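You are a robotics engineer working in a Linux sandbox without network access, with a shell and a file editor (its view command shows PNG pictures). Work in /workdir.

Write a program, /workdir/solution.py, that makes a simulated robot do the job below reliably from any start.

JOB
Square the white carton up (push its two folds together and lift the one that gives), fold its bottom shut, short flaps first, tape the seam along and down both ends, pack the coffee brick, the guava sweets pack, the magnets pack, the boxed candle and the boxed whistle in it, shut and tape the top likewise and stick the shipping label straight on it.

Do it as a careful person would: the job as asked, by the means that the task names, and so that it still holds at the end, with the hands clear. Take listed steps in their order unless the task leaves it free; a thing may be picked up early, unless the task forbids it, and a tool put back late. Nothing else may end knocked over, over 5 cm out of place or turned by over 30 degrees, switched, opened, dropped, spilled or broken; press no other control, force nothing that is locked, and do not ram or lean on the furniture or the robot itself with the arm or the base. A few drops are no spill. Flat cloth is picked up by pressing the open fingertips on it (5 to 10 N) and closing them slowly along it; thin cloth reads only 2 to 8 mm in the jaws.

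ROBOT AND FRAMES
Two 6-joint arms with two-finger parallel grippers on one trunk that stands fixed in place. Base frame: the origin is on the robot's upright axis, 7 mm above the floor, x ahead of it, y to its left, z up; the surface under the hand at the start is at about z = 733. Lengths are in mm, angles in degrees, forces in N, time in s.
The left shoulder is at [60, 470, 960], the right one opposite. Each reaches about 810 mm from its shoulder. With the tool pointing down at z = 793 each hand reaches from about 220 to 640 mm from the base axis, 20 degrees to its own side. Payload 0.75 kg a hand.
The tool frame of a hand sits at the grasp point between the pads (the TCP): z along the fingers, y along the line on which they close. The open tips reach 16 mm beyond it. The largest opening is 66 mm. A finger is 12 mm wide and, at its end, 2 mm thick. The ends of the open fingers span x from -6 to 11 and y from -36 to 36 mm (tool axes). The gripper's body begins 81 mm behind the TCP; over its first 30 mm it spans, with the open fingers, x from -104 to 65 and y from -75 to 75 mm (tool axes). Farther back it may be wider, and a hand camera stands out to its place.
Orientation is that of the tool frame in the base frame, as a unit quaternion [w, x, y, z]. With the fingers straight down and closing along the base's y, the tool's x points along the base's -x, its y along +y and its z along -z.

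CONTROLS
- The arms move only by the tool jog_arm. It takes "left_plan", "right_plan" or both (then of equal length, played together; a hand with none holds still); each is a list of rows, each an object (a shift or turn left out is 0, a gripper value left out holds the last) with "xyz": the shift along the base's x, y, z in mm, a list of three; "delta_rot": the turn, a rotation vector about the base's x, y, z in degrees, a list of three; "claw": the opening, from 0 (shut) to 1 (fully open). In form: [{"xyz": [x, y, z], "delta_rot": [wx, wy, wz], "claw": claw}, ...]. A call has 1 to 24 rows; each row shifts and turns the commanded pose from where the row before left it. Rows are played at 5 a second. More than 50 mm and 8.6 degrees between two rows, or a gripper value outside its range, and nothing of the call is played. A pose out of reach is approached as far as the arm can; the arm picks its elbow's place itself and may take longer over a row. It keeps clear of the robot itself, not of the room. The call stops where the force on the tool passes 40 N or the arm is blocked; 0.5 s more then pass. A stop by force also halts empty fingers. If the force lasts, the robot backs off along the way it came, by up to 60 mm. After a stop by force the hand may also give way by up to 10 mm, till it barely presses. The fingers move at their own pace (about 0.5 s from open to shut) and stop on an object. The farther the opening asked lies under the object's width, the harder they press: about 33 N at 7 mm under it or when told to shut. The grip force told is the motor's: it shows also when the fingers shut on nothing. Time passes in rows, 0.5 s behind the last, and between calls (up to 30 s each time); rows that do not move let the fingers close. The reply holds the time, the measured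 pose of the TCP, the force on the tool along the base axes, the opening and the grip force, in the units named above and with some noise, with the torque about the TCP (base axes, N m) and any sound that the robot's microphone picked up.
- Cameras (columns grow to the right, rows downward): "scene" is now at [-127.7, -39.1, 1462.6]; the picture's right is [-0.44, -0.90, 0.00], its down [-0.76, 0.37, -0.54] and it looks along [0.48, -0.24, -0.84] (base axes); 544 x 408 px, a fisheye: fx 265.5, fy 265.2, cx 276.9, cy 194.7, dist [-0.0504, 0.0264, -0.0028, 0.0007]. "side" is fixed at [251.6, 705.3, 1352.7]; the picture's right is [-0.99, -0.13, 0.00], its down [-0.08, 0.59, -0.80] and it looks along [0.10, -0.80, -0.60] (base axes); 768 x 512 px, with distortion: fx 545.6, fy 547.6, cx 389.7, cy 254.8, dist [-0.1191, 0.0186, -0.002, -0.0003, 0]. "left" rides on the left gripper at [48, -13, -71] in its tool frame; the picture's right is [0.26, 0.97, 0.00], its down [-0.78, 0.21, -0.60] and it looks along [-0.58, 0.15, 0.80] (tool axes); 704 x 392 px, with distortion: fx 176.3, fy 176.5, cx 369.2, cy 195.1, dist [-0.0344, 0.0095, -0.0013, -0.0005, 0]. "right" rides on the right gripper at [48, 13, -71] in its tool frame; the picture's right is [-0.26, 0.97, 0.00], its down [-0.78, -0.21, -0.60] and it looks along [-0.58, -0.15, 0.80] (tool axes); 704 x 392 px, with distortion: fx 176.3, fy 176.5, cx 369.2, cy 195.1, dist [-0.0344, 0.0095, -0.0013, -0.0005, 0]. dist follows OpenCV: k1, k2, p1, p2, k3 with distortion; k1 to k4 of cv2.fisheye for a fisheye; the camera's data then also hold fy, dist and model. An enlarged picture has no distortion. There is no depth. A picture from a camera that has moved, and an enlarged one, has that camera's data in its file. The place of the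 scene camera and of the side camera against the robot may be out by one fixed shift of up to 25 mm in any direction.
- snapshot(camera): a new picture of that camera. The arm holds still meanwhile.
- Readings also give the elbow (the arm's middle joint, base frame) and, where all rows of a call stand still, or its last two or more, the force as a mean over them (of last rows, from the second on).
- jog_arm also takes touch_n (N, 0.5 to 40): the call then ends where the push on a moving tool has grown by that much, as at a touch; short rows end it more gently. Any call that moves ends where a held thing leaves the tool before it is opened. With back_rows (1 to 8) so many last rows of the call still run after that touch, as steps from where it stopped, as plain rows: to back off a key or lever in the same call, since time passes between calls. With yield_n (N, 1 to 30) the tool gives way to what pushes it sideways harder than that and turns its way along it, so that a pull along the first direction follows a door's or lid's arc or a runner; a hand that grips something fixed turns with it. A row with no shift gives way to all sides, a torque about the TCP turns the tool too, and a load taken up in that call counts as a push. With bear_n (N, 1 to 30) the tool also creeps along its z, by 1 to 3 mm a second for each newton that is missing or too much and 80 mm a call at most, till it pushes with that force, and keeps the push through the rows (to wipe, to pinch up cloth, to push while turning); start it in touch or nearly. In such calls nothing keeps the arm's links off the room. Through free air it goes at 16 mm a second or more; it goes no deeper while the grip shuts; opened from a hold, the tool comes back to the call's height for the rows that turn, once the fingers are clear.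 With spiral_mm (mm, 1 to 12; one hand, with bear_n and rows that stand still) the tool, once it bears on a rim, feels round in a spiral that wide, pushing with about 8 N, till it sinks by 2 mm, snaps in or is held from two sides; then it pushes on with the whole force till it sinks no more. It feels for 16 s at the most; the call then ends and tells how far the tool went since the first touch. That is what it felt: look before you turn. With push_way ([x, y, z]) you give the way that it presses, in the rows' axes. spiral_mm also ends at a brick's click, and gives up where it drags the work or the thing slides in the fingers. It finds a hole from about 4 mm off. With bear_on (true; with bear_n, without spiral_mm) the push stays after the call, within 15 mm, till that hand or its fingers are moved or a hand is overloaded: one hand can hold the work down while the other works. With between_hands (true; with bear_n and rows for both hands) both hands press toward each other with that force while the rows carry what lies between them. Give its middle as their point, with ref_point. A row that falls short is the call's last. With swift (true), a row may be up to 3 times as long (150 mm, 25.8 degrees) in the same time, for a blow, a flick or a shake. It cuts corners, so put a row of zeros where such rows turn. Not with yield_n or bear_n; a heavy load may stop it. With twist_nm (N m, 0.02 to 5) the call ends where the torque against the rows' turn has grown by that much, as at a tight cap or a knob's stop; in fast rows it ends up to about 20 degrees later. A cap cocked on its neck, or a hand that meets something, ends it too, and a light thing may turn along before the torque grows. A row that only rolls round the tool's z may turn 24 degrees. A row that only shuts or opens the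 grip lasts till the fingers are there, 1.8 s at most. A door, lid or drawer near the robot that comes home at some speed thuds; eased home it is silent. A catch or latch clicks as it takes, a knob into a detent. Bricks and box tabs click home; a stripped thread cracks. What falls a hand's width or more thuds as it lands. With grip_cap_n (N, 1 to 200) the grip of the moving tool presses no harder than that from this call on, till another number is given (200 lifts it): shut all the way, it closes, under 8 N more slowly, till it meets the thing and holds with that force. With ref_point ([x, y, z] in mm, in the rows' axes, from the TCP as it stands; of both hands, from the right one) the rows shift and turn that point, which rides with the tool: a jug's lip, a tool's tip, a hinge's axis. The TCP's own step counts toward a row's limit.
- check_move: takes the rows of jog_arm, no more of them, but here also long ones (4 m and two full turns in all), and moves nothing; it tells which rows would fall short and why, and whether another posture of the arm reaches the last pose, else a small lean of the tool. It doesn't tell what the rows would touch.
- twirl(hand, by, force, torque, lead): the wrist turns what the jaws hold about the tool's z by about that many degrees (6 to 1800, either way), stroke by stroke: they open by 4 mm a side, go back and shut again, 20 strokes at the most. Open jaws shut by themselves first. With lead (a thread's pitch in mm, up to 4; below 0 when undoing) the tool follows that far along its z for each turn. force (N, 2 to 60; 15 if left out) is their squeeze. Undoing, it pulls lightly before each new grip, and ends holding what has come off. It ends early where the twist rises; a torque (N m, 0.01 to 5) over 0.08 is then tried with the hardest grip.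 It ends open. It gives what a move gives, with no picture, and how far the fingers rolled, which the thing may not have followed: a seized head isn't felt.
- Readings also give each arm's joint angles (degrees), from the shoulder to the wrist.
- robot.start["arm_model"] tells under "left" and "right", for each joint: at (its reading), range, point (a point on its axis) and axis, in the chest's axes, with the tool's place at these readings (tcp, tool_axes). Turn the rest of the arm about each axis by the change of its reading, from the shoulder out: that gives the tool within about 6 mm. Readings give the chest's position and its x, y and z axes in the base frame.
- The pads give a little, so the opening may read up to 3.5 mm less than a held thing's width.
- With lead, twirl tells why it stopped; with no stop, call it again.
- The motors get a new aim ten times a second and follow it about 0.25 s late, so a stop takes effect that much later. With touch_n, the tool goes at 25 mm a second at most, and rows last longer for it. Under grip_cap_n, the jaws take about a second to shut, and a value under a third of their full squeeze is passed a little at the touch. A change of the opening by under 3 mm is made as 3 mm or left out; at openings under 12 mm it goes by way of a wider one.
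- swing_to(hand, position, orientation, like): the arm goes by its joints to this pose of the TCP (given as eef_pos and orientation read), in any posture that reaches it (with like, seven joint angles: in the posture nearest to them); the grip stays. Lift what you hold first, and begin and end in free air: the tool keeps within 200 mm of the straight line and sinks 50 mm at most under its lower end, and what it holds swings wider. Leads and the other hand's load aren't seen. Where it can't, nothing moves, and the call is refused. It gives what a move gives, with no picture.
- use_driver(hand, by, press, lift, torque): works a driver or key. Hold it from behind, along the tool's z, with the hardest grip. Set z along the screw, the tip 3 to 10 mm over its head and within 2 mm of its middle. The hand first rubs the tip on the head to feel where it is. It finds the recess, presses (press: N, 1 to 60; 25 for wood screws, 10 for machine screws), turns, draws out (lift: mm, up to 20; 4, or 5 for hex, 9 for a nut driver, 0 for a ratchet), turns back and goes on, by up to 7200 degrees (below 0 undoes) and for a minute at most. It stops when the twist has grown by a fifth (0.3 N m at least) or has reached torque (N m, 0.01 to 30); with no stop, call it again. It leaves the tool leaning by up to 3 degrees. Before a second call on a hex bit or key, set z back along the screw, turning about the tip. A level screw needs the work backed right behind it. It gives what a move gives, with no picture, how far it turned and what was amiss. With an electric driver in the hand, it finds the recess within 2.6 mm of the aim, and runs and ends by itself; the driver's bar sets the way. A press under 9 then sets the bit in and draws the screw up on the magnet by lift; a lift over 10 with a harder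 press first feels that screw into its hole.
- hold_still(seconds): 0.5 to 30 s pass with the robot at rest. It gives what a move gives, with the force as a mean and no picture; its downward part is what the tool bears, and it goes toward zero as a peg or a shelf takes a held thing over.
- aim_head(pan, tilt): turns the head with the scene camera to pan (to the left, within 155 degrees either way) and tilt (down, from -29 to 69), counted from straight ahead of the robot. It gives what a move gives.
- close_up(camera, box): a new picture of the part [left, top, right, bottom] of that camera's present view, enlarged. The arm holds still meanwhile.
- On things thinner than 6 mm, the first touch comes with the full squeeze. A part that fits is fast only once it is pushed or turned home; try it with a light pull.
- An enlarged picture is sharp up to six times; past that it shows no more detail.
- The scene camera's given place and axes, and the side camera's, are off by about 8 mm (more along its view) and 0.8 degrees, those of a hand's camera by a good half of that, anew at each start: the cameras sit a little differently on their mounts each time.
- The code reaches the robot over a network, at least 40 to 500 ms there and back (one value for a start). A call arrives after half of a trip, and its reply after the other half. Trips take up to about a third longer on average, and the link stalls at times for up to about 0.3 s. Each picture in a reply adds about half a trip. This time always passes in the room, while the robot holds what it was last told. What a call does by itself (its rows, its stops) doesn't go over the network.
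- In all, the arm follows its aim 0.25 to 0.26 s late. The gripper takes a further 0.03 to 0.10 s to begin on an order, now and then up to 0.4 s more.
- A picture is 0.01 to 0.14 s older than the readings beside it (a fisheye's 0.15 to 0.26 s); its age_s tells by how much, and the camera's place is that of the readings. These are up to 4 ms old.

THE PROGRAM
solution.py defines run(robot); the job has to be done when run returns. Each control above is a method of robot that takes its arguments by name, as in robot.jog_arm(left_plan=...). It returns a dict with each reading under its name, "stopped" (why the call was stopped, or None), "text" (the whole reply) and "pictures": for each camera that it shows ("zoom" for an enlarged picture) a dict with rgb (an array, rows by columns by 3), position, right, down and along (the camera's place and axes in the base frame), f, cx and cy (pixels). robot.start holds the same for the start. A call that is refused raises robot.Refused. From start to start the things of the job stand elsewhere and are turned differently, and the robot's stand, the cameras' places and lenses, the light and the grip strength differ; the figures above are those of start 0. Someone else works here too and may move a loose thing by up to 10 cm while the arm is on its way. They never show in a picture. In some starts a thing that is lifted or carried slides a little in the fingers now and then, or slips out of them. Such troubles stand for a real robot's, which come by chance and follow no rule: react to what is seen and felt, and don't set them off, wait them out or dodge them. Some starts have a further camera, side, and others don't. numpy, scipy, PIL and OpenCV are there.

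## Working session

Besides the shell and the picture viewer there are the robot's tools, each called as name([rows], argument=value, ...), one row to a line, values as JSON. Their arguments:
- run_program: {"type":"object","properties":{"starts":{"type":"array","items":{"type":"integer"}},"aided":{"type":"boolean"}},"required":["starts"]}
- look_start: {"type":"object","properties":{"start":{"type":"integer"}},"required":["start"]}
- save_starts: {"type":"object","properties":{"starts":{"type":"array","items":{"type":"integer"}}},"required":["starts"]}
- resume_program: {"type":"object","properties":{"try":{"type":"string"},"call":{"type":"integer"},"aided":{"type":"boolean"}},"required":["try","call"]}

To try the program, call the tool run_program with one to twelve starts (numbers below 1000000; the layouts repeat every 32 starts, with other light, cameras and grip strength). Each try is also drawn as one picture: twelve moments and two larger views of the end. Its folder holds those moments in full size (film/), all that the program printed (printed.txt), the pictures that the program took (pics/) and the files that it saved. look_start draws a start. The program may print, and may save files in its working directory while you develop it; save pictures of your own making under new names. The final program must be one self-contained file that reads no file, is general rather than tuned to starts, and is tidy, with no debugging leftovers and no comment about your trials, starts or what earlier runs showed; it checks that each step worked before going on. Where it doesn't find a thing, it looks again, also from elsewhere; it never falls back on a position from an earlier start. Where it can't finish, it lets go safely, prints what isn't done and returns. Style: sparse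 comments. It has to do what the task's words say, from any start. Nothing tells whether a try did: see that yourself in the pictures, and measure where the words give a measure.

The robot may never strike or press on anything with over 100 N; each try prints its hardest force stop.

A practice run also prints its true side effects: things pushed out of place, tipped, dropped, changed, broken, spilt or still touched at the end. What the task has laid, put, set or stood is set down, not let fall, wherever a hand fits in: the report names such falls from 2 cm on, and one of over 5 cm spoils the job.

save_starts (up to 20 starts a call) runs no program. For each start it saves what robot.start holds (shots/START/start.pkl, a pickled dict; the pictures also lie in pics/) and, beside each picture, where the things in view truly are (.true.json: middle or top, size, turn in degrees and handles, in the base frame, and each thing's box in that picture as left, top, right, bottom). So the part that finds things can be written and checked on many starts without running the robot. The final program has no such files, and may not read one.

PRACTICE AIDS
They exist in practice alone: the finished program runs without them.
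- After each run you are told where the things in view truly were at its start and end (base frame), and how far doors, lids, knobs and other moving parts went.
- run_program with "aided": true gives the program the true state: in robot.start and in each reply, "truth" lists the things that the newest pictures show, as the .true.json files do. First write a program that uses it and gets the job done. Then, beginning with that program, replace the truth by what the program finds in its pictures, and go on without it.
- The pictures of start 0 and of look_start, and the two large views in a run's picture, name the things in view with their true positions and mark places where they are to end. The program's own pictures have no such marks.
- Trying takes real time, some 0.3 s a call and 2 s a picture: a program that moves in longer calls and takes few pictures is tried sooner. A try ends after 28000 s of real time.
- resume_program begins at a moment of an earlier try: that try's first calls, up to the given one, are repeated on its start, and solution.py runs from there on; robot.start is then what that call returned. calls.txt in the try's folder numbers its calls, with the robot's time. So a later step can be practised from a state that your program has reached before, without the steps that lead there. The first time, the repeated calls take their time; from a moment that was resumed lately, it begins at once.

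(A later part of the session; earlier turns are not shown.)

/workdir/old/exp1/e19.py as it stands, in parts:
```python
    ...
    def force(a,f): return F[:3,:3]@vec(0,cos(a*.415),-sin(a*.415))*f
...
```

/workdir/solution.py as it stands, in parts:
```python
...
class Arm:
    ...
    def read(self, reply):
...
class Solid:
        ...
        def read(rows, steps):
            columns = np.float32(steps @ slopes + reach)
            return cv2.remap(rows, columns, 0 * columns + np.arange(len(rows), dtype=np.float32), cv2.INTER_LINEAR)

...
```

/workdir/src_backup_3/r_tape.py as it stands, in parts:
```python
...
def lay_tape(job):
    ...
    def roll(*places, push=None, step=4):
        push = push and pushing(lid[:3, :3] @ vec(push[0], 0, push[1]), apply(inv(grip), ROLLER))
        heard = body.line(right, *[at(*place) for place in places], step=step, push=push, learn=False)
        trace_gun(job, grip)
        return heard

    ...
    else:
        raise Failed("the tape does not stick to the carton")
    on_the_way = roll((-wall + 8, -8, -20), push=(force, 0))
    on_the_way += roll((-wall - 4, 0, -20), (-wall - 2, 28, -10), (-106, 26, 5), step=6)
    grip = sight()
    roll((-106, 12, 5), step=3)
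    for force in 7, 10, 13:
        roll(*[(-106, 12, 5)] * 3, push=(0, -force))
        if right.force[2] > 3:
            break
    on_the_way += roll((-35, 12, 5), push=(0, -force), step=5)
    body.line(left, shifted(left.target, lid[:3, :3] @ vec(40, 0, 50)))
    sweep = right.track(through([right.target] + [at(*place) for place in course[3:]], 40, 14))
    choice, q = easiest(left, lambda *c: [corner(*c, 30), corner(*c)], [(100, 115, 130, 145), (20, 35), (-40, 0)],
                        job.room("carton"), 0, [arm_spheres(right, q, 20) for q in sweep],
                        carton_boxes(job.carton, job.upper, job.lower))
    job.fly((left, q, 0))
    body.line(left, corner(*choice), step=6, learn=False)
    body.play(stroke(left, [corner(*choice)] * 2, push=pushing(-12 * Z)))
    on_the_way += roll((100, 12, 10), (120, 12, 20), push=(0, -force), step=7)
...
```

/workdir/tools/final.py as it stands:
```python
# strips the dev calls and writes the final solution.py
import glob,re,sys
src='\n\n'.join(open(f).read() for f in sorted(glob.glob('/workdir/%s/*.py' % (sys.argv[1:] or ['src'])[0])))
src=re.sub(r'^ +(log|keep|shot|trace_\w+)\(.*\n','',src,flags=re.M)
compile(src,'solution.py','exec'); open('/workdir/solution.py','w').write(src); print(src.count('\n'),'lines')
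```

View /workdir/view/c245.png

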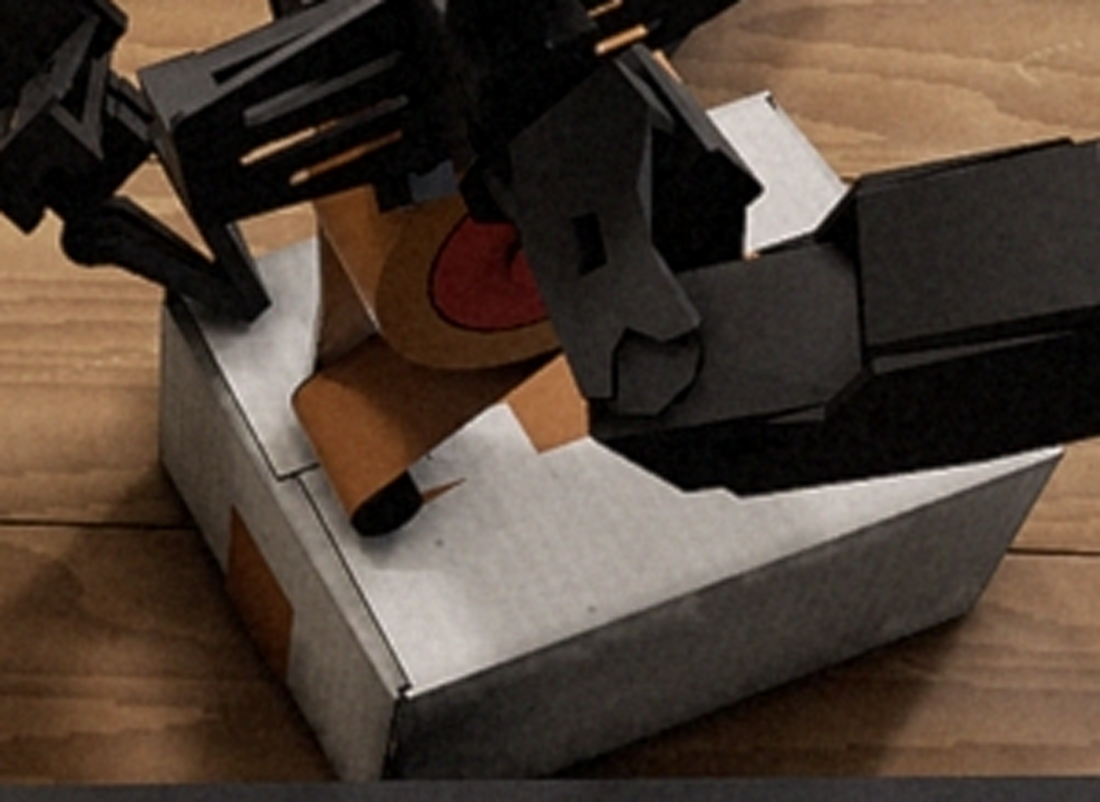

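View /workdir/view/m.png

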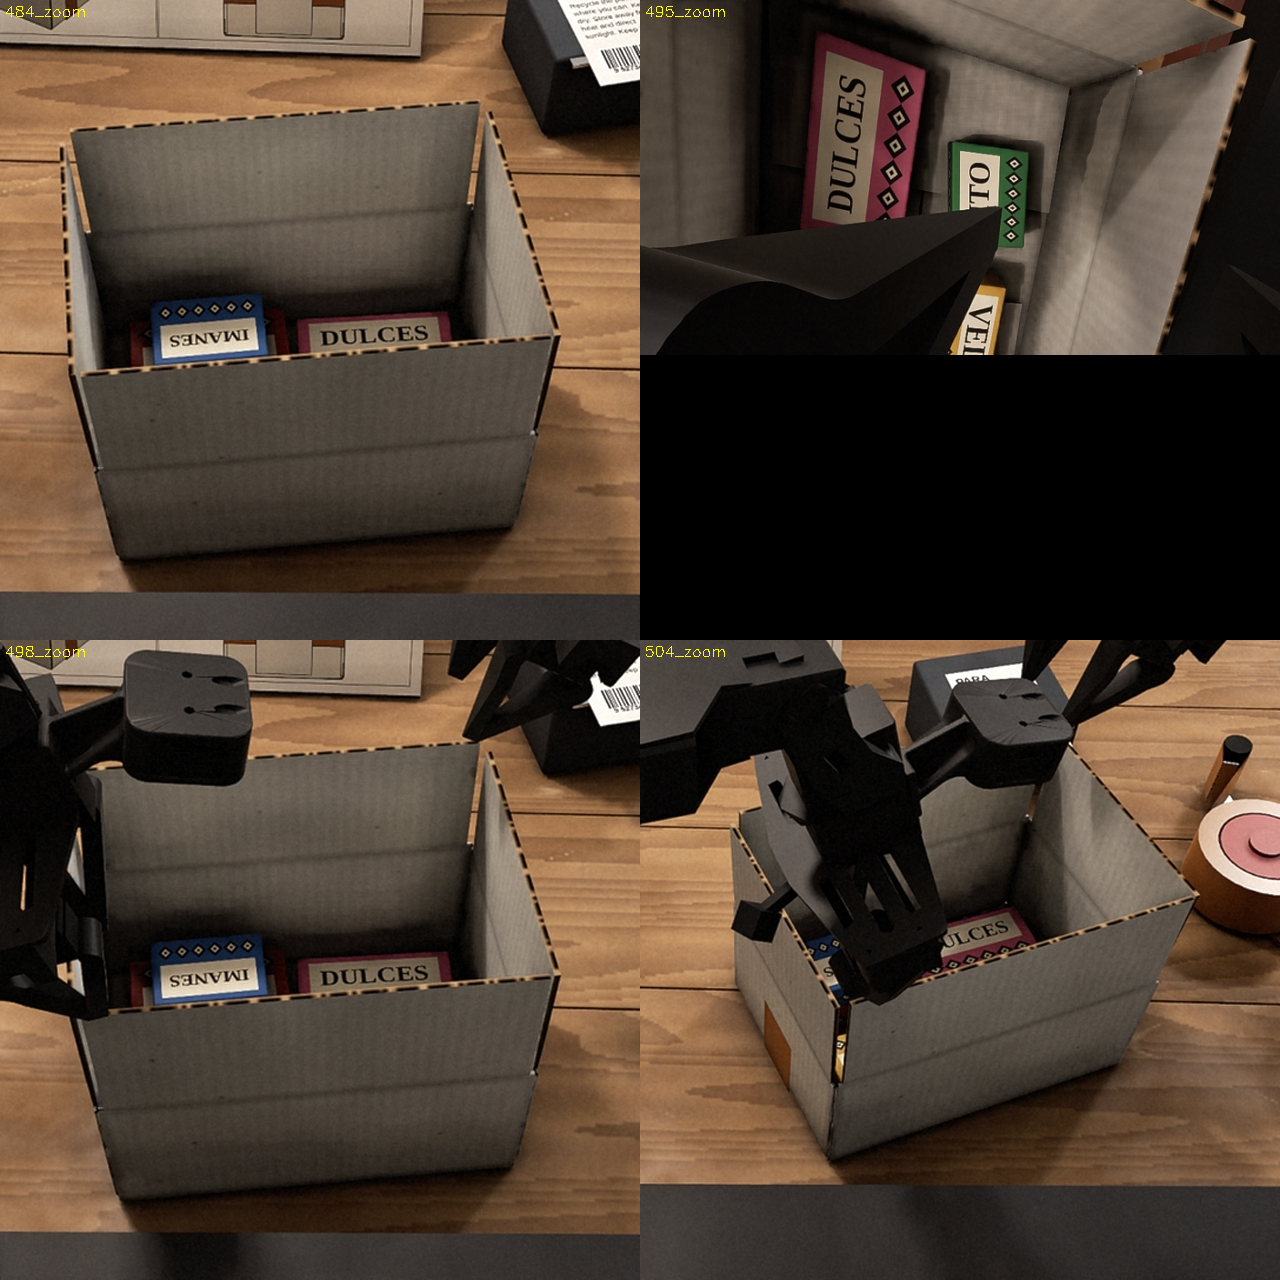

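```bash
cd /workdir; ls runs/139_start245
```

```text
calls.txt
film
film.png
pics
printed.txt
solution.py
```

```bash
cd /workdir && grep -n "def pushing" -A12 src/*.py; grep -n "    def play" -A75 src/b_arm.py src/m_job.py src/e_room.py | cut -d- -f2- | cut -c1-190; grep -n "    def line" -A14 src/*.py | cut -c1-190; grep -n "def stroke" -A14 src/*.py | cut -c1-190
```

```text
src/b_arm.py:169:def pushing(force, point=(0, 0, TIP)):
src/b_arm.py-170-    return np.r_[force, point]
src/b_arm.py-171-
src/b_arm.py-172-
src/b_arm.py-173-class Body:
src/b_arm.py-174-    """The robot with its two arms and its cameras."""
src/b_arm.py-175-
src/b_arm.py-176-    def __init__(self, robot):
src/b_arm.py-177-        self.robot = robot
src/b_arm.py-178-        self.left, self.right = self.arms = Arm("left", robot.start), Arm("right", robot.start)
src/b_arm.py-179-        self.head_error, self.balance = np.zeros(6), {}
src/b_arm.py-180-        self.views = {name: Picture(data) for name, data in robot.start["pictures"].items()}
src/b_arm.py-181-        self.on_tool = {arm.name: inv(arm.read_pose) @ self.views[arm.name].pose for arm in self.arms}
src/b_arm.py:208:    def play(self, *strokes, learn=True, **options):
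209-        """Plays strokes together and returns the sounds heard."""
210-        orders, heard = [], ""
211-        last = [s.arm.command for s in strokes]
212-        for i in range(max(len(s.joints) for s in strokes)):
213-            goals = [s.order(i) for s in strokes]
214-            steps = [offset(A, B) for A, (B, _) in zip(last, goals)]
215-            n = int(max(max(norm(d[:3]) / 48, norm(d[3:]) / 8.4) for d in steps)) + 1
216-            orders += [[(nudged(A, d * (k + 1) / n), w) for A, d, (_, w) in zip(last, steps, goals)] for k in range(n)]
217-            last = [B for B, _ in goals]
218-        orders.append(orders[-1])
219-        for first in range(0, len(orders), 24):
220-            plans = {s.arm.name + "_plan": [self.row(s.arm, *both[k]) for both in orders[first:first + 24]]
221-                     for k, s in enumerate(strokes)}
222-            reply = self.move("jog_arm", [s.arm for s in strokes], **plans, **options)
223-            heard += "".join(line for line in reply["text"].splitlines() if line.startswith("heard"))
224-        for s in strokes:
225-            if learn and s.pushes is None:
226-                s.arm.learn()
227-        return heard
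228-
229-    @staticmethod
230-    def row(arm, T, width):
231-        d = offset(arm.command, T)
232-        arm.command = T
233-        row = {"xyz": d[:3].tolist(), "delta_rot": d[3:].tolist()}
234-        if width is not None:
235-            arm.opening = width
236-            row["claw"] = float(np.clip(width / OPENING, 0, 1))
237-        return row
238-
239-    def swing(self, arm, q):
240-        """Takes the wrist through its straight position, which rows cannot do."""
241-        T = arm.command = arm.order(q, None)
242-        x, y, z, w = Rotation.from_matrix(T[:3, :3]).as_quat()
243-        self.move("swing_to", [arm], hand=arm.name, position=T[:3, 3].tolist(), orientation=[w, x, y, z],
244-                  like=np.insert(q - arm.error, 2, 0).tolist())
245-
246-    def settle(self, *arms, within=1.5, tries=4):
247-        for _ in range(tries):
248-            off = [a for a in arms if norm(offset(a.pose, a.target) * [1, 1, 1, 2, 2, 2]) > within]
249-            if not off:
250-                break
251-            self.play(*[Stroke(a, [a.aim]) for a in off])
252-
253-    def touch_down(self, *arms):
254-        """Lowers hands that are just over something until they rest on it."""
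255-        def resistance(arm):
256-            return vec(arm.force[2], (arm.pose - arm.target)[2, 3])
257-
258-        limits = {a: resistance(a) + [7, 3.5] for a in arms}
259-        for _ in range(9):
260-            moving = [a for a in arms if np.all(resistance(a) < limits[a])]
261-            if not moving:
262-                break
263-            self.lines(*[(a, shifted(a.target, -2 * Z)) for a in moving], learn=False)
264-
265-    def line(self, arm, *poses, step=25.0, turn=5.0, width=None, push=None, **options):
266-        return self.play(stroke(arm, through([arm.target, *poses], step, turn), width, push), **options)
267-
268-    def approach(self, arm, *poses, **options):
269-        """A line on which the robot may stop a little short, to keep off its platform."""
270-        if not succeeds(partial(self.line, arm, *poses, **options)) and norm(offset(arm.pose, poses[-1])) > 11:
271-            raise Failed(f"the {arm.name} hand is held up")
272-
273-    def lines(self, *goals, step=25.0, **options):
274-        return self.play(*[stroke(arm, between(arm.target, T, step)) for arm, T in goals], **options)
275-
276-    def grip(self, arm, width, **options):
277-        arm.opening = width
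278-        rows = [{"claw": float(np.clip(width / OPENING, 0, 1))}] * 3
279-        self.call("jog_arm", **{arm.name + "_plan": rows}, **options)
280-
281-    def placed(self, camera, picture):
282-        """Puts a picture's camera where it truly is."""
283-        if camera == "scene":
src/b_arm.py:265:    def line(self, arm, *poses, step=25.0, turn=5.0, width=None, push=None, **options):
src/b_arm.py-266-        return self.play(stroke(arm, through([arm.target, *poses], step, turn), width, push), **options)
src/b_arm.py-267-
src/b_arm.py-268-    def approach(self, arm, *poses, **options):
src/b_arm.py-269-        """A line on which the robot may stop a little short, to keep off its platform."""
src/b_arm.py-270-        if not succeeds(partial(self.line, arm, *poses, **options)) and norm(offset(arm.pose, poses[-1])) > 11:
src/b_arm.py-271-            raise Failed(f"the {arm.name} hand is held up")
src/b_arm.py-272-
src/b_arm.py:273:    def lines(self, *goals, step=25.0, **options):
src/b_arm.py-274-        return self.play(*[stroke(arm, between(arm.target, T, step)) for arm, T in goals], **options)
src/b_arm.py-275-
src/b_arm.py-276-    def grip(self, arm, width, **options):
src/b_arm.py-277-        arm.opening = width
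src/b_arm.py-278-        rows = [{"claw": float(np.clip(width / OPENING, 0, 1))}] * 3
src/b_arm.py-279-        self.call("jog_arm", **{arm.name + "_plan": rows}, **options)
src/b_arm.py-280-
src/b_arm.py-281-    def placed(self, camera, picture):
src/b_arm.py-282-        """Puts a picture's camera where it truly is."""
src/b_arm.py-283-        if camera == "scene":
src/b_arm.py-284-            picture.pose = nudged(picture.read_pose, self.head_error)
src/b_arm.py-285-        else:
src/b_arm.py-286-            arm = getattr(self, camera)
src/b_arm.py-287-            picture.read_q = arm.read_q
--
src/p_flaps.py:60:    def line(arm, *poses, step=12):
src/p_flaps.py-61-        body.line(arm, *[frames[arm] @ T for T in poses], step=step)
src/p_flaps.py-62-
src/p_flaps.py-63-    def fly(*goals):
src/p_flaps.py-64-        job.fly(*[(arm, [job.carton @ T for T in poses], width) for arm, poses, width in goals])
src/p_flaps.py-65-        job.see_carton()
src/p_flaps.py-66-        frames.update({arm: job.carton for arm, _, _ in goals})
src/p_flaps.py-67-
src/p_flaps.py-68-    def pinch(arm, T):
src/p_flaps.py-69-        line(arm, T)
src/p_flaps.py-70-        body.grip(arm, 0, grip_cap_n=200)
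src/p_flaps.py-71-        if not 1 < arm.width < 9:
src/p_flaps.py-72-            raise Failed(f"the {arm.name} hand missed its flap")
src/p_flaps.py-73-
src/p_flaps.py-74-    if job.upper[0] < 32:
src/b_arm.py:165:def stroke(arm, poses, width=None, push=None):
src/b_arm.py-166-    return Stroke(arm, arm.track(poses), width, push)
src/b_arm.py-167-
src/b_arm.py-168-
src/b_arm.py-169-def pushing(force, point=(0, 0, TIP)):
src/b_arm.py-170-    return np.r_[force, point]
src/b_arm.py-171-
src/b_arm.py-172-
src/b_arm.py-173-class Body:
src/b_arm.py-174-    """The robot with its two arms and its cameras."""
src/b_arm.py-175-
src/b_arm.py-176-    def __init__(self, robot):
src/b_arm.py-177-        self.robot = robot
src/b_arm.py-178-        self.left, self.right = self.arms = Arm("left", robot.start), Arm("right", robot.start)
src/b_arm.py-179-        self.head_error, self.balance = np.zeros(6), {}
```

```bash
cd /workdir && grep -rn "def trace_gun" -A22 exp tools --include=*.py | cut -c1-200 | head -40; cat src/u_main.py
```

```text
exp/lib1.py:68:def trace_gun(job,grip):
exp/lib1.py-69-    R=job.body.right; K=inv(job.lid); G=R.pose@inv(grip)
exp/lib1.py-70-    log('aim',ii(apply(K@R.target@inv(grip),ROLLER)),'read',ii(apply(K@G,ROLLER)),'true' if 'red tape gun' in SPY.fresh else '?',ii(apply(K@tgun(G),ROLLER)),'F',ii(K[:3,:3]@R.force),R.w
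exp/lib1.py-71-def trace_thing(job,n,place,arm):
exp/lib1.py-72-    t=SPY.T[n]; log(n,'' if n in SPY.fresh else '?','in K',ii(apply(inv(job.carton),t['centre'])),'want',ii(apply(inv(job.carton),place[:3,3])),'yaw',wrap(t['yaw']-heading(job.carton[:3
exp/lib1.py-73-def trace_flaps(job,t):
exp/lib1.py-74-    L,R=job.body.arms; log(t,angles().split(' at')[0],ii(offset(job.carton,kframe())[[0,1,2,5]]),'e',ii(err(L)[:3]),ii(err(R)[:3]),'F',ii(L.force),ii(R.force),L.width,R.width)
exp/lib1.py-75-def trace_label(job,t):
exp/lib1.py-76-    b=job.body; L,R=b.arms; l=SPY.T['shipping label']; K=inv(job.lid); log(t,'' if 'shipping label' in SPY.fresh else '?',apply(K,l['centre']),'yaw %.0f'%wrap(l['yaw']+90-heading(job.li
exp/lib1.py-77-def trace_tape(job,pictures,cover):
exp/lib1.py-78-    log('tape',*map(ii,100*np.array(cover))); keep('tape',job.lid,[(dict(p.data,rgb=p.rgb),p.pose) for p in pictures])
exp/lib1.py-79-    s=np.arange(-200,200,.5); u=np.arange(-50,50,.5)[:,None]; e=np.maximum(np.abs(s)-124,0)
exp/lib1.py-80-    P=apply(job.lid,np.stack([-np.clip(s,-124,124)+0*u,u+0*s,-e+0*u],-1)); im=np.where((s<-124)[:,None],pictures[1].sample(P),np.where((s>124)[:,None],pictures[2].sample(P),pictures[0].
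exp/lib1.py-81-    im[100,::6]=255,255,0; im[::6,[72,112,152,648,688,728]]=255,255,0; cv2.imwrite('v_%04d_tape.jpg'%SPY.n,im)
exp/lib1.py-82-def resync(b,robot):
exp/lib1.py-83-    for a in b.arms: a.read(robot.start); a.aim=a.q; a.command=a.forward(a.read_q+a.sag(a.q))
# ---------------------------------------------------------------- the job


def survey(job):
    job.survey()
    choose_places(job)


def open_carton(job):
    if lying(job.carton) and (abs(job.skew) > 12 or max(job.upper[0], job.lower[0]) < 20):
        bring(job, slide_carton, job.places["squaring"], 16)
        square_up(job)


def stand_up(job):
    open_carton(job)
    if lying(job.carton):
        bring(job, slide_carton, job.places["squaring"] + SQUARED_SHIFT, np.inf)
        lift_carton(job, job.places["work"])


def shut_flaps(job):
    work = job.places["work"]
    if job.lower.any() and job.upper.max() < 15:
        bring(job, drag_open_carton, work, 14)
    if job.upper.min() < CREASED:
        return_gun(job)
        bring(job, lift_carton, work, 32)
        fold_flaps(job)
    if distance_from(job.carton, work + TAPING_SHIFT) > min(55, job.leeway):
        return_gun(job)
        bring(job, slide_carton, work, 22)


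def tape_seam(job):
    left, right = job.body.arms
    if not job.tape_laid:
        if not job.gun_held:
            ready_gun(job, 70)
        shut_flaps(job)
        if not job.gun_held:
            pick_gun(job)
        if right.load and right.width > DEEP_WIDTH:
            pass_gun(job)
        if left.load:
            take_gun_deep(job)
        lay_tape(job)
        job.tape_laid = True
    return_gun(job)
    face_ends(job)
    taped, job.tape_laid = seam_is_taped(job), False
    if not taped:
        raise Failed("the tape does not cover the seam and both ends")


def fill(job):
    for place in (packing_places(job) * 2)[:3]:
        if left_to_pack(job):
            bring(job, drag_open_carton, place, 35)
        for _ in range(15):
            if not (left_to_pack(job) and pack_one(job)):
                break
    if left_to_pack(job):
        name = left_to_pack(job)[0]
        drag_thing(job, name)  # so that the next try finds it handier
        raise Failed(f"no hand can take the {name} to the carton")


def stick_label(job):
    if job.label_grip is None:
        take_label(job)
    if not job.label_laid:
        lay_label(job)
    press_label(job)
    job.park()
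    label = job.see_stuck_label()
    if abs(heading(label[:3, 0])) > 12 or abs(label[1, 3]) + LABEL_SIZE[1] / 2 > HALF_WIDTH + 3:
        raise Failed("the label does not lie straight on the lid")


def tidy_up(job):
    return_gun(job)
    ready_gun(job, 35)
    job.park()


STEPS = {"find the things": survey, "make room": make_room, "square the carton up": open_carton, "stand it up": stand_up,
         "fold its bottom shut": shut_flaps, "tape its bottom": tape_seam, "turn it over": turn_over, "pack it": fill,
         "fold its top shut": shut_flaps, "tape its top": tape_seam, "stick the label on": stick_label, "put the tape gun back": tidy_up}


def let_go(job):
    """Frees the hands that hold nothing aloft, and backs them off."""
    body = job.body
    body.call("hold_still", seconds=1)
    for arm in body.arms:
        if arm.opening > 0 or arm.width < 6 and (job.label_grip is None or job.label_laid):
            arm.held, arm.load, arm.bends = Arm.held, None, Arm.bends
        if not len(arm.held) and joint_distance(arm.aim, PARKED) > 10:
            body.grip(arm, 55 if 1 < arm.width < 6 else min(arm.width + 12, OPENING))
            any(succeeds(partial(body.line, arm, T, step=12)) for T in (backed(arm.target, 60), shifted(arm.target, 60 * Z)))


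def recover(job):
    let_go(job)
    with suppress(Failed):
        job.see_carton(by=fit_flaps)
    if job.carried and len(job.carried[1].held):
        put(job, *job.carried, job.things[job.carried[0]][0], 70)
    job.carried = None
    job.park()
    job.look_round()


def attempt(job, step, tries=12):
    for k in range(tries):
        job.leeway = 14 if k % 3 == 2 else np.inf  # how far off its place the carton may stay
        try:
            if k:
                recover(job)
            if k % 4 == 3:  # a fresh grip may do better
                return_gun(job)
            return step(job)
        except Exception:
            log("TROUBLE", *last_trouble())
            if k == tries - 1:
                raise


def give_up(job):
    for action in (recover, return_gun, let_go, Job.park):
        with suppress(Exception):
            action(job)


def run(robot):
    job, to_do = None, list(STEPS)
    try:
        body = Body(robot)
        job = Job(body, calibrate(body))
        while to_do:
            attempt(job, STEPS[to_do[0]])
            del to_do[0]
    except Exception as trouble:
        if job:
            give_up(job)
        print(f"Not done: {', '.join(to_do)} ({trouble}).")
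```

```bash
cd /workdir && grep -h -E "aim \[ ?(-106|-35|120),? +-?[0-9]+,? +12\]" runs/133_start216/printed.txt | head; python3 - <<'E'
import re,glob
for f in sorted(glob.glob('runs/1[23][0-9]_start*/printed.txt')):
    out=[]
    for l in open(f,errors='ignore'):
        if 'aim' in l and 'read' in l and ' F ' in l:
            v=[list(map(float,re.findall(r'-?\d+\.?\d*',g))) for g in re.findall(r'[\[\(]([^\]\)]*)[\]\)]',l)]
            v=[x for x in v if len(x)==3]
            if len(v)>=4 and abs(v[0][2]-12)<1.1 and (abs(v[0][0]+106)<2 or abs(v[0][0]+35)<2 or abs(v[0][0]-120)<2):
                out.append('%d:%d/%d'%(v[0][0],v[3][2],v[1][2])+(' |' if v[0][0]>0 else ''))
        if 'does not cover' in l: out.append('BARE')
    if out: print(f[5:17],' '.join(out))
E
```

```text
(no output)
```

```bash
cd /workdir && ls -d runs/13[0-3]* | head -30; grep -h "aim" runs/133_start216/printed.txt | head -12 | cut -c1-200
```

```text
runs/130_start192
runs/131_start192
runs/132_start204
runs/132_start205
runs/132_start206
runs/132_start207
runs/132_start208
runs/132_start209
runs/132_start210
runs/132_start211
runs/132_start212
runs/132_start213
runs/132_start214
runs/132_start215
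runs/133_start216
runs/133_start217
runs/133_start218
runs/133_start219
runs/133_start220
runs/133_start221
runs/133_start222
runs/133_start223
runs/133_start224
runs/133_start225
runs/133_start226
runs/133_start227
```

```bash
cd /workdir && ls runs/133_start216 | head -30; ls runs/133_start216/* -d | grep -v jpg | head; cat tools/l.sh; grep -h "aim" runs/133_start216/log* runs/133_start216/*/log* 2>/dev/null | head -12 | cut -c1-200
```

```text
calls.txt
ck_flip_362.pkl
ck_fold1_235.pkl
ck_fold2_555.pkl
ck_label_698.pkl
ck_pack_503.pkl
ck_room_135.pkl
ck_square_181.pkl
ck_stand_194.pkl
ck_survey_44.pkl
ck_tape1_337.pkl
ck_tape2_643.pkl
ck_tidy_700.pkl
film
film.png
kp_0031_calib.pkl
kp_0036_see_carton.pkl
kp_0037_see_label.pkl
kp_0038_see_gun.pkl
kp_0039_see_thing.pkl
kp_0040_see_thing.pkl
kp_0041_see_thing.pkl
kp_0042_see_thing.pkl
kp_0043_see_thing.pkl
kp_0047_see_thing.pkl
kp_0051_see_thing.pkl
kp_0059_see_held.pkl
kp_0065_see_thing.pkl
kp_0069_see_thing.pkl
kp_0072_see_thing.pkl
runs/133_start216/calls.txt
runs/133_start216/ck_flip_362.pkl
runs/133_start216/ck_fold1_235.pkl
runs/133_start216/ck_fold2_555.pkl
runs/133_start216/ck_label_698.pkl
runs/133_start216/ck_pack_503.pkl
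runs/133_start216/ck_room_135.pkl
runs/133_start216/ck_square_181.pkl
runs/133_start216/ck_stand_194.pkl
runs/133_start216/ck_survey_44.pkl
#!/bin/bash
# l.sh run from to
awk -v a=$2 -v b=$3 '$1>=a && $1<=b' /workdir/runs/$1/log.txt | grep -vE "${X:-easiest|see_label|see_gun|TEXT..stopped}" | sed -E 's/ t[0-9]+//; s/np.float64//g; s/ \(the readings.*one//' | cut -c1-${W:-140}
293 t508 aim (-161 0 -55) read (-163 -1 -56) true (-163 -5 -57) F (0 -1 0) 11.10 (1 -1 -1)
298 t514 aim (-138 0 -55) read (-141 1 -58) true (-137 1 -52) F (-2 -1 -8) 11.10 (1 -1 -1)
299 t518 aim (-128 0 -22) read (-134 2 -27) true (-138 2 -26) F (-8 -1 -11) 12.40 (1 -1 -1)
300 t519 aim (-128 0 -8) read (-134 2 -14) true (-136 2 -11) F (-7 -1 -11) 12.40 (1 -1 -1)
302 t526 aim (-106 0 26) read (-104 1 26) true (-98 0 29) F (-2 5 -6) 11.10 (1 -1 -1)
304 t528 aim (-106 0 12) read (-102 -1 12) true (-98 -2 16) F (0 1 -1) 11.10 (1 -1 -1)
305 t530 aim (-106 0 12) read (-105 4 7) true (-100 2 11) F (-1 -2 8) 10.80 (0 -1 -1)
306 t533 aim (-35 0 12) read (-36 1 7) true (-30 3 11) F (-4 4 1) 10.80 (0 -1 -1)
312 t550 aim (120 0 12) read (128 5 2) true (137 7 3) F (-3 1 -3) 11.10 (-1 0 -1)
314 t558 aim (142 -5 -12) read (144 -5 -12) true (152 -3 -16) F (-9 5 -5) 11.10 (-1 0 -1)
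315 t560 aim (136 -5 -18) read (131 -6 -24) true (139 -4 -28) F (8 -4 -3) 11.10 (-1 0 -1)
316 t563 aim (134 -5 -42) read (128 -8 -40) true (138 -1 -47) F (3 -1 -1) 11.10 (-1 0 -1)
```

```bash
cd /workdir && cat > tools/seam.py <<'E'
import re,glob,sys
for f in sorted(sum((glob.glob(f'runs/{r}_start*/log.txt') for r in sys.argv[1:]),[])):
    out=[]
    for l in open(f,errors='ignore'):
        if 'aim' in l and 'read' in l and ' F ' in l:
            v=[list(map(float,re.findall(r'-?\d+\.?\d*',g))) for g in re.findall(r'\(([^\)]*)\)',l)]
            v=[x for x in v if len(x)==3]
            if len(v)>=4 and abs(v[0][2]-12)<1.1 and -110<v[0][0]<125:
                out.append('%d:F%d,z%d'%(v[0][0],v[3][2],v[2][2])+(',x%d |'%v[2][0] if v[0][0]>110 else ''))
        if 'does not cover' in l: out.append('BARE')
    if out: print(f[5:17],' '.join(out).replace('-106:','').replace('-35:','m ').replace('120:','e '))
E
python3 tools/seam.py 128 132 133 135 136
```

```text
128_start192 F-1,z19 F4,z12 m F-1,z12 e F-2,z11,x127 |
128_start193 F-1,z13 F9,z12 m F4,z11 e F1,z9,x120 | F0,z12 F12,z12 m F6,z13 e F5,z12,x119 |
128_start194 F-1,z14 F9,z11 m F3,z11 e F1,z11,x120 | F-1,z12 F10,z12 m F5,z12 e F4,z12,x116 |
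128_start195 F0,z11 F10,z11 m F4,z12 e F3,z11,x119 | F0,z13 F6,z12 m F4,z11 e F3,z12,x121 |
128_start196 F0,z15 F6,z11 m F2,z11 e F1,z11,x120 | F-1,z19 F5,z11 m F0,z12 e F-2,z5,x132 |
128_start197 F0,z17 F7,z11 m F0,z11 e F-3,z8,x129 | F-1,z17 F5,z12 m F3,z12 e F2,z12,x122 |
128_start198 F-1,z13 F6,z10 m F1,z11 e F1,z10,x118 | F0,z15 F5,z12 m F2,z11 e F2,z11,x120 |
128_start199 F0,z14 F11,z11 m F2,z12 e F-5,z3,x134 | F-1,z12 F9,z11 m F7,z12 e F2,z12,x116 | F0,z13 F9,z12 m F4,z13 e F2,z12,x119 |
128_start200 F0,z11 F13,z11 m F6,z12 e F3,z11,x118 |
128_start201 F0,z13 F10,z12 m F4,z11 e F3,z11,x119 | F0,z15 F8,z11 m F3,z11 e F2,z12,x120 |
128_start202 F0,z11 F11,z11 m F6,z11 e F4,z10,x124 | F0,z12 F9,z12 m F8,z11 e F5,z11,x118 |
128_start203 F0,z14 F7,z11 m F2,z11 e F1,z10,x118 | F0,z16 F8,z11 m F4,z12 e F2,z11,x120 |
132_start204 F-1,z10 F11,z10 m F3,z11 e F2,z11,x115 | F-1,z12 F10,z11 m F5,z12 e F2,z11,x122 | BARE F0,z12 F9,z11 m F5,z12 e F1,z12,x119 |
132_start205 F1,z15 F8,z11 m F1,z11 e F-1,z11,x120 | F0,z16 F6,z12 m F2,z12 e F-2,z11,x125 |
132_start206 F-1,z12 F6,z11 m F4,z11 e F3,z11,x117 | F-2,z13 F9,z12 m F4,z12 e F3,z12,x116 |
132_start207 F0,z13 F9,z11 m F2,z11 e F2,z11,x121 | F-1,z13 F7,z11 m F3,z12 e F4,z11,x121 |
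132_start208 F0,z15 F11,z12 m F3,z11 e F0,z11,x118 | F-1,z13 F9,z12 m F5,z12 e F4,z11,x115 |
132_start209 F0,z16 F10,z11 m F1,z11 e F1,z11,x119 | F-1,z15 F6,z11 m F4,z12 e F3,z12,x119 |
132_start210 F-2,z14 F9,z12 m F2,z12 e F1,z11,x118 | F1,z13 F9,z12 m F7,z12 e F3,z12,x115 |
132_start211 F-2,z13 F11,z12 m F2,z12 e F1,z11,x122 | F-1,z13 F9,z12 m F5,z12 e F4,z12,x120 |
132_start212 F-1,z15 F7,z12 m F3,z11 e F1,z11,x120 | F0,z15 F9,z12 m F4,z11 e F3,z11,x117 |
132_start213 F0,z16 F5,z12 m F1,z12 e F-2,z11,x121 | F-1,z16 F8,z11 m F2,z12 e F-1,z10,x127 |
132_start214 F0,z15 F6,z11 m F0,z10 e F-3,z6,x130 | F-1,z15 F6,z11 m F1,z12 e F0,z11,x123 |
132_start215 F-1,z15 F6,z11 m F1,z12 e F-2,z11,x119 | F0,z14 F7,z12 m F4,z12 e F1,z11,x117 |
133_start216 F-1,z16 F8,z11 m F1,z11 e F-3,z3,x137 | F0,z15 F8,z12 m F4,z12 e F4,z12,x121 |
133_start217 F0,z13 F8,z11 m F2,z11 e F-2,z5,x131 | F0,z12 F8,z11 m F2,z11 e F3,z11,x119 |
133_start218 F-1,z16 F7,z12 m F1,z11 e F-2,z9,x127 | F0,z14 F6,z13 m F2,z12 e F0,z12,x120 |
133_start219 F0,z11 F11,z11 m F4,z11 e F3,z11,x122 | F0,z12 F10,z12 m F5,z12 e F5,z12,x117 |
133_start220 F-2,z12 F11,z12 m F5,z12 e F4,z11,x117 | F-1,z12 F10,z11 m F5,z12 e F4,z12,x120 |
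133_start221 F-1,z14 F11,z11 m F5,z11 e F4,z11,x118 | F0,z14 F8,z12 m F5,z12 e F4,z12,x121 |
133_start222 F0,z14 F10,z11 m F2,z11 e F2,z11,x121 | F-1,z16 F9,z11 m F4,z12 e F3,z12,x118 |
133_start223 F0,z15 F10,z12 m F2,z12 e F2,z11,x118 | F-1,z16 F6,z12 m F3,z12 e F1,z12,x122 | F-1,z13 F8,z12 m F4,z12 e F2,z12,x121 |
133_start225 F-1,z12 F9,z11 m F1,z10 e F3,z10,x122 | F-1,z12 F7,z11 m F6,z11 e F5,z11,x121 |
133_start226 F0,z12 F10,z11 m F5,z12 e F3,z11,x118 | F0,z12 F8,z12 m F6,z12 e F0,z5,x130 |
133_start227 F-1,z14 F7,z11 m F1,z11 e F2,z11,x122 | F0,z13 F9,z11 m F5,z11 e F2,z12,x119 |
135_start161 F-2,z12 F9,z11 m F4,z12 e F2,z10,x122 | F0,z12 F10,z12 m F7,z11 e F4,z12,x118 |
136_start224 F-1,z17 F6,z11 m F0,z12 e F-2,z8,x131 | F0,z19 F6,z11 m F0,z12 e F-3,z8,x130 | F0,z17 F7,z12 m F3,z11 e F0,z12,x120 |
```

```bash
cd /workdir && diff -r src src_backup_3 && python3 - <<'E'
p='src/r_tape.py'; s=open(p).read()
a="""        if right.force[2] > 3:
            break
    on_the_way += roll((-35, 12, 5), push=(0, -force), step=5)
"""
b="""        if right.force[2] > 5:
            break
    on_the_way += roll((-35, 12, 5), push=(0, -force), step=5)
    force += np.clip(4 - right.force[2], 0, 4)  # tape sticks only under a loaded roller
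"""
assert s.count(a)==1
open(p,'w').write(s.replace(a,b))
E
python3 tools/final.py && diff final_v3.py solution.py; python3 -c "import ast;ast.parse(open('solution.py').read())" && cp solution.py final_v4.py
```

```text
2837 lines
2245c2245
<         if right.force[2] > 3:
---
>         if right.force[2] > 5:
2247a2248
>     force += np.clip(4 - right.force[2], 0, 4)  # tape sticks only under a loaded roller
```

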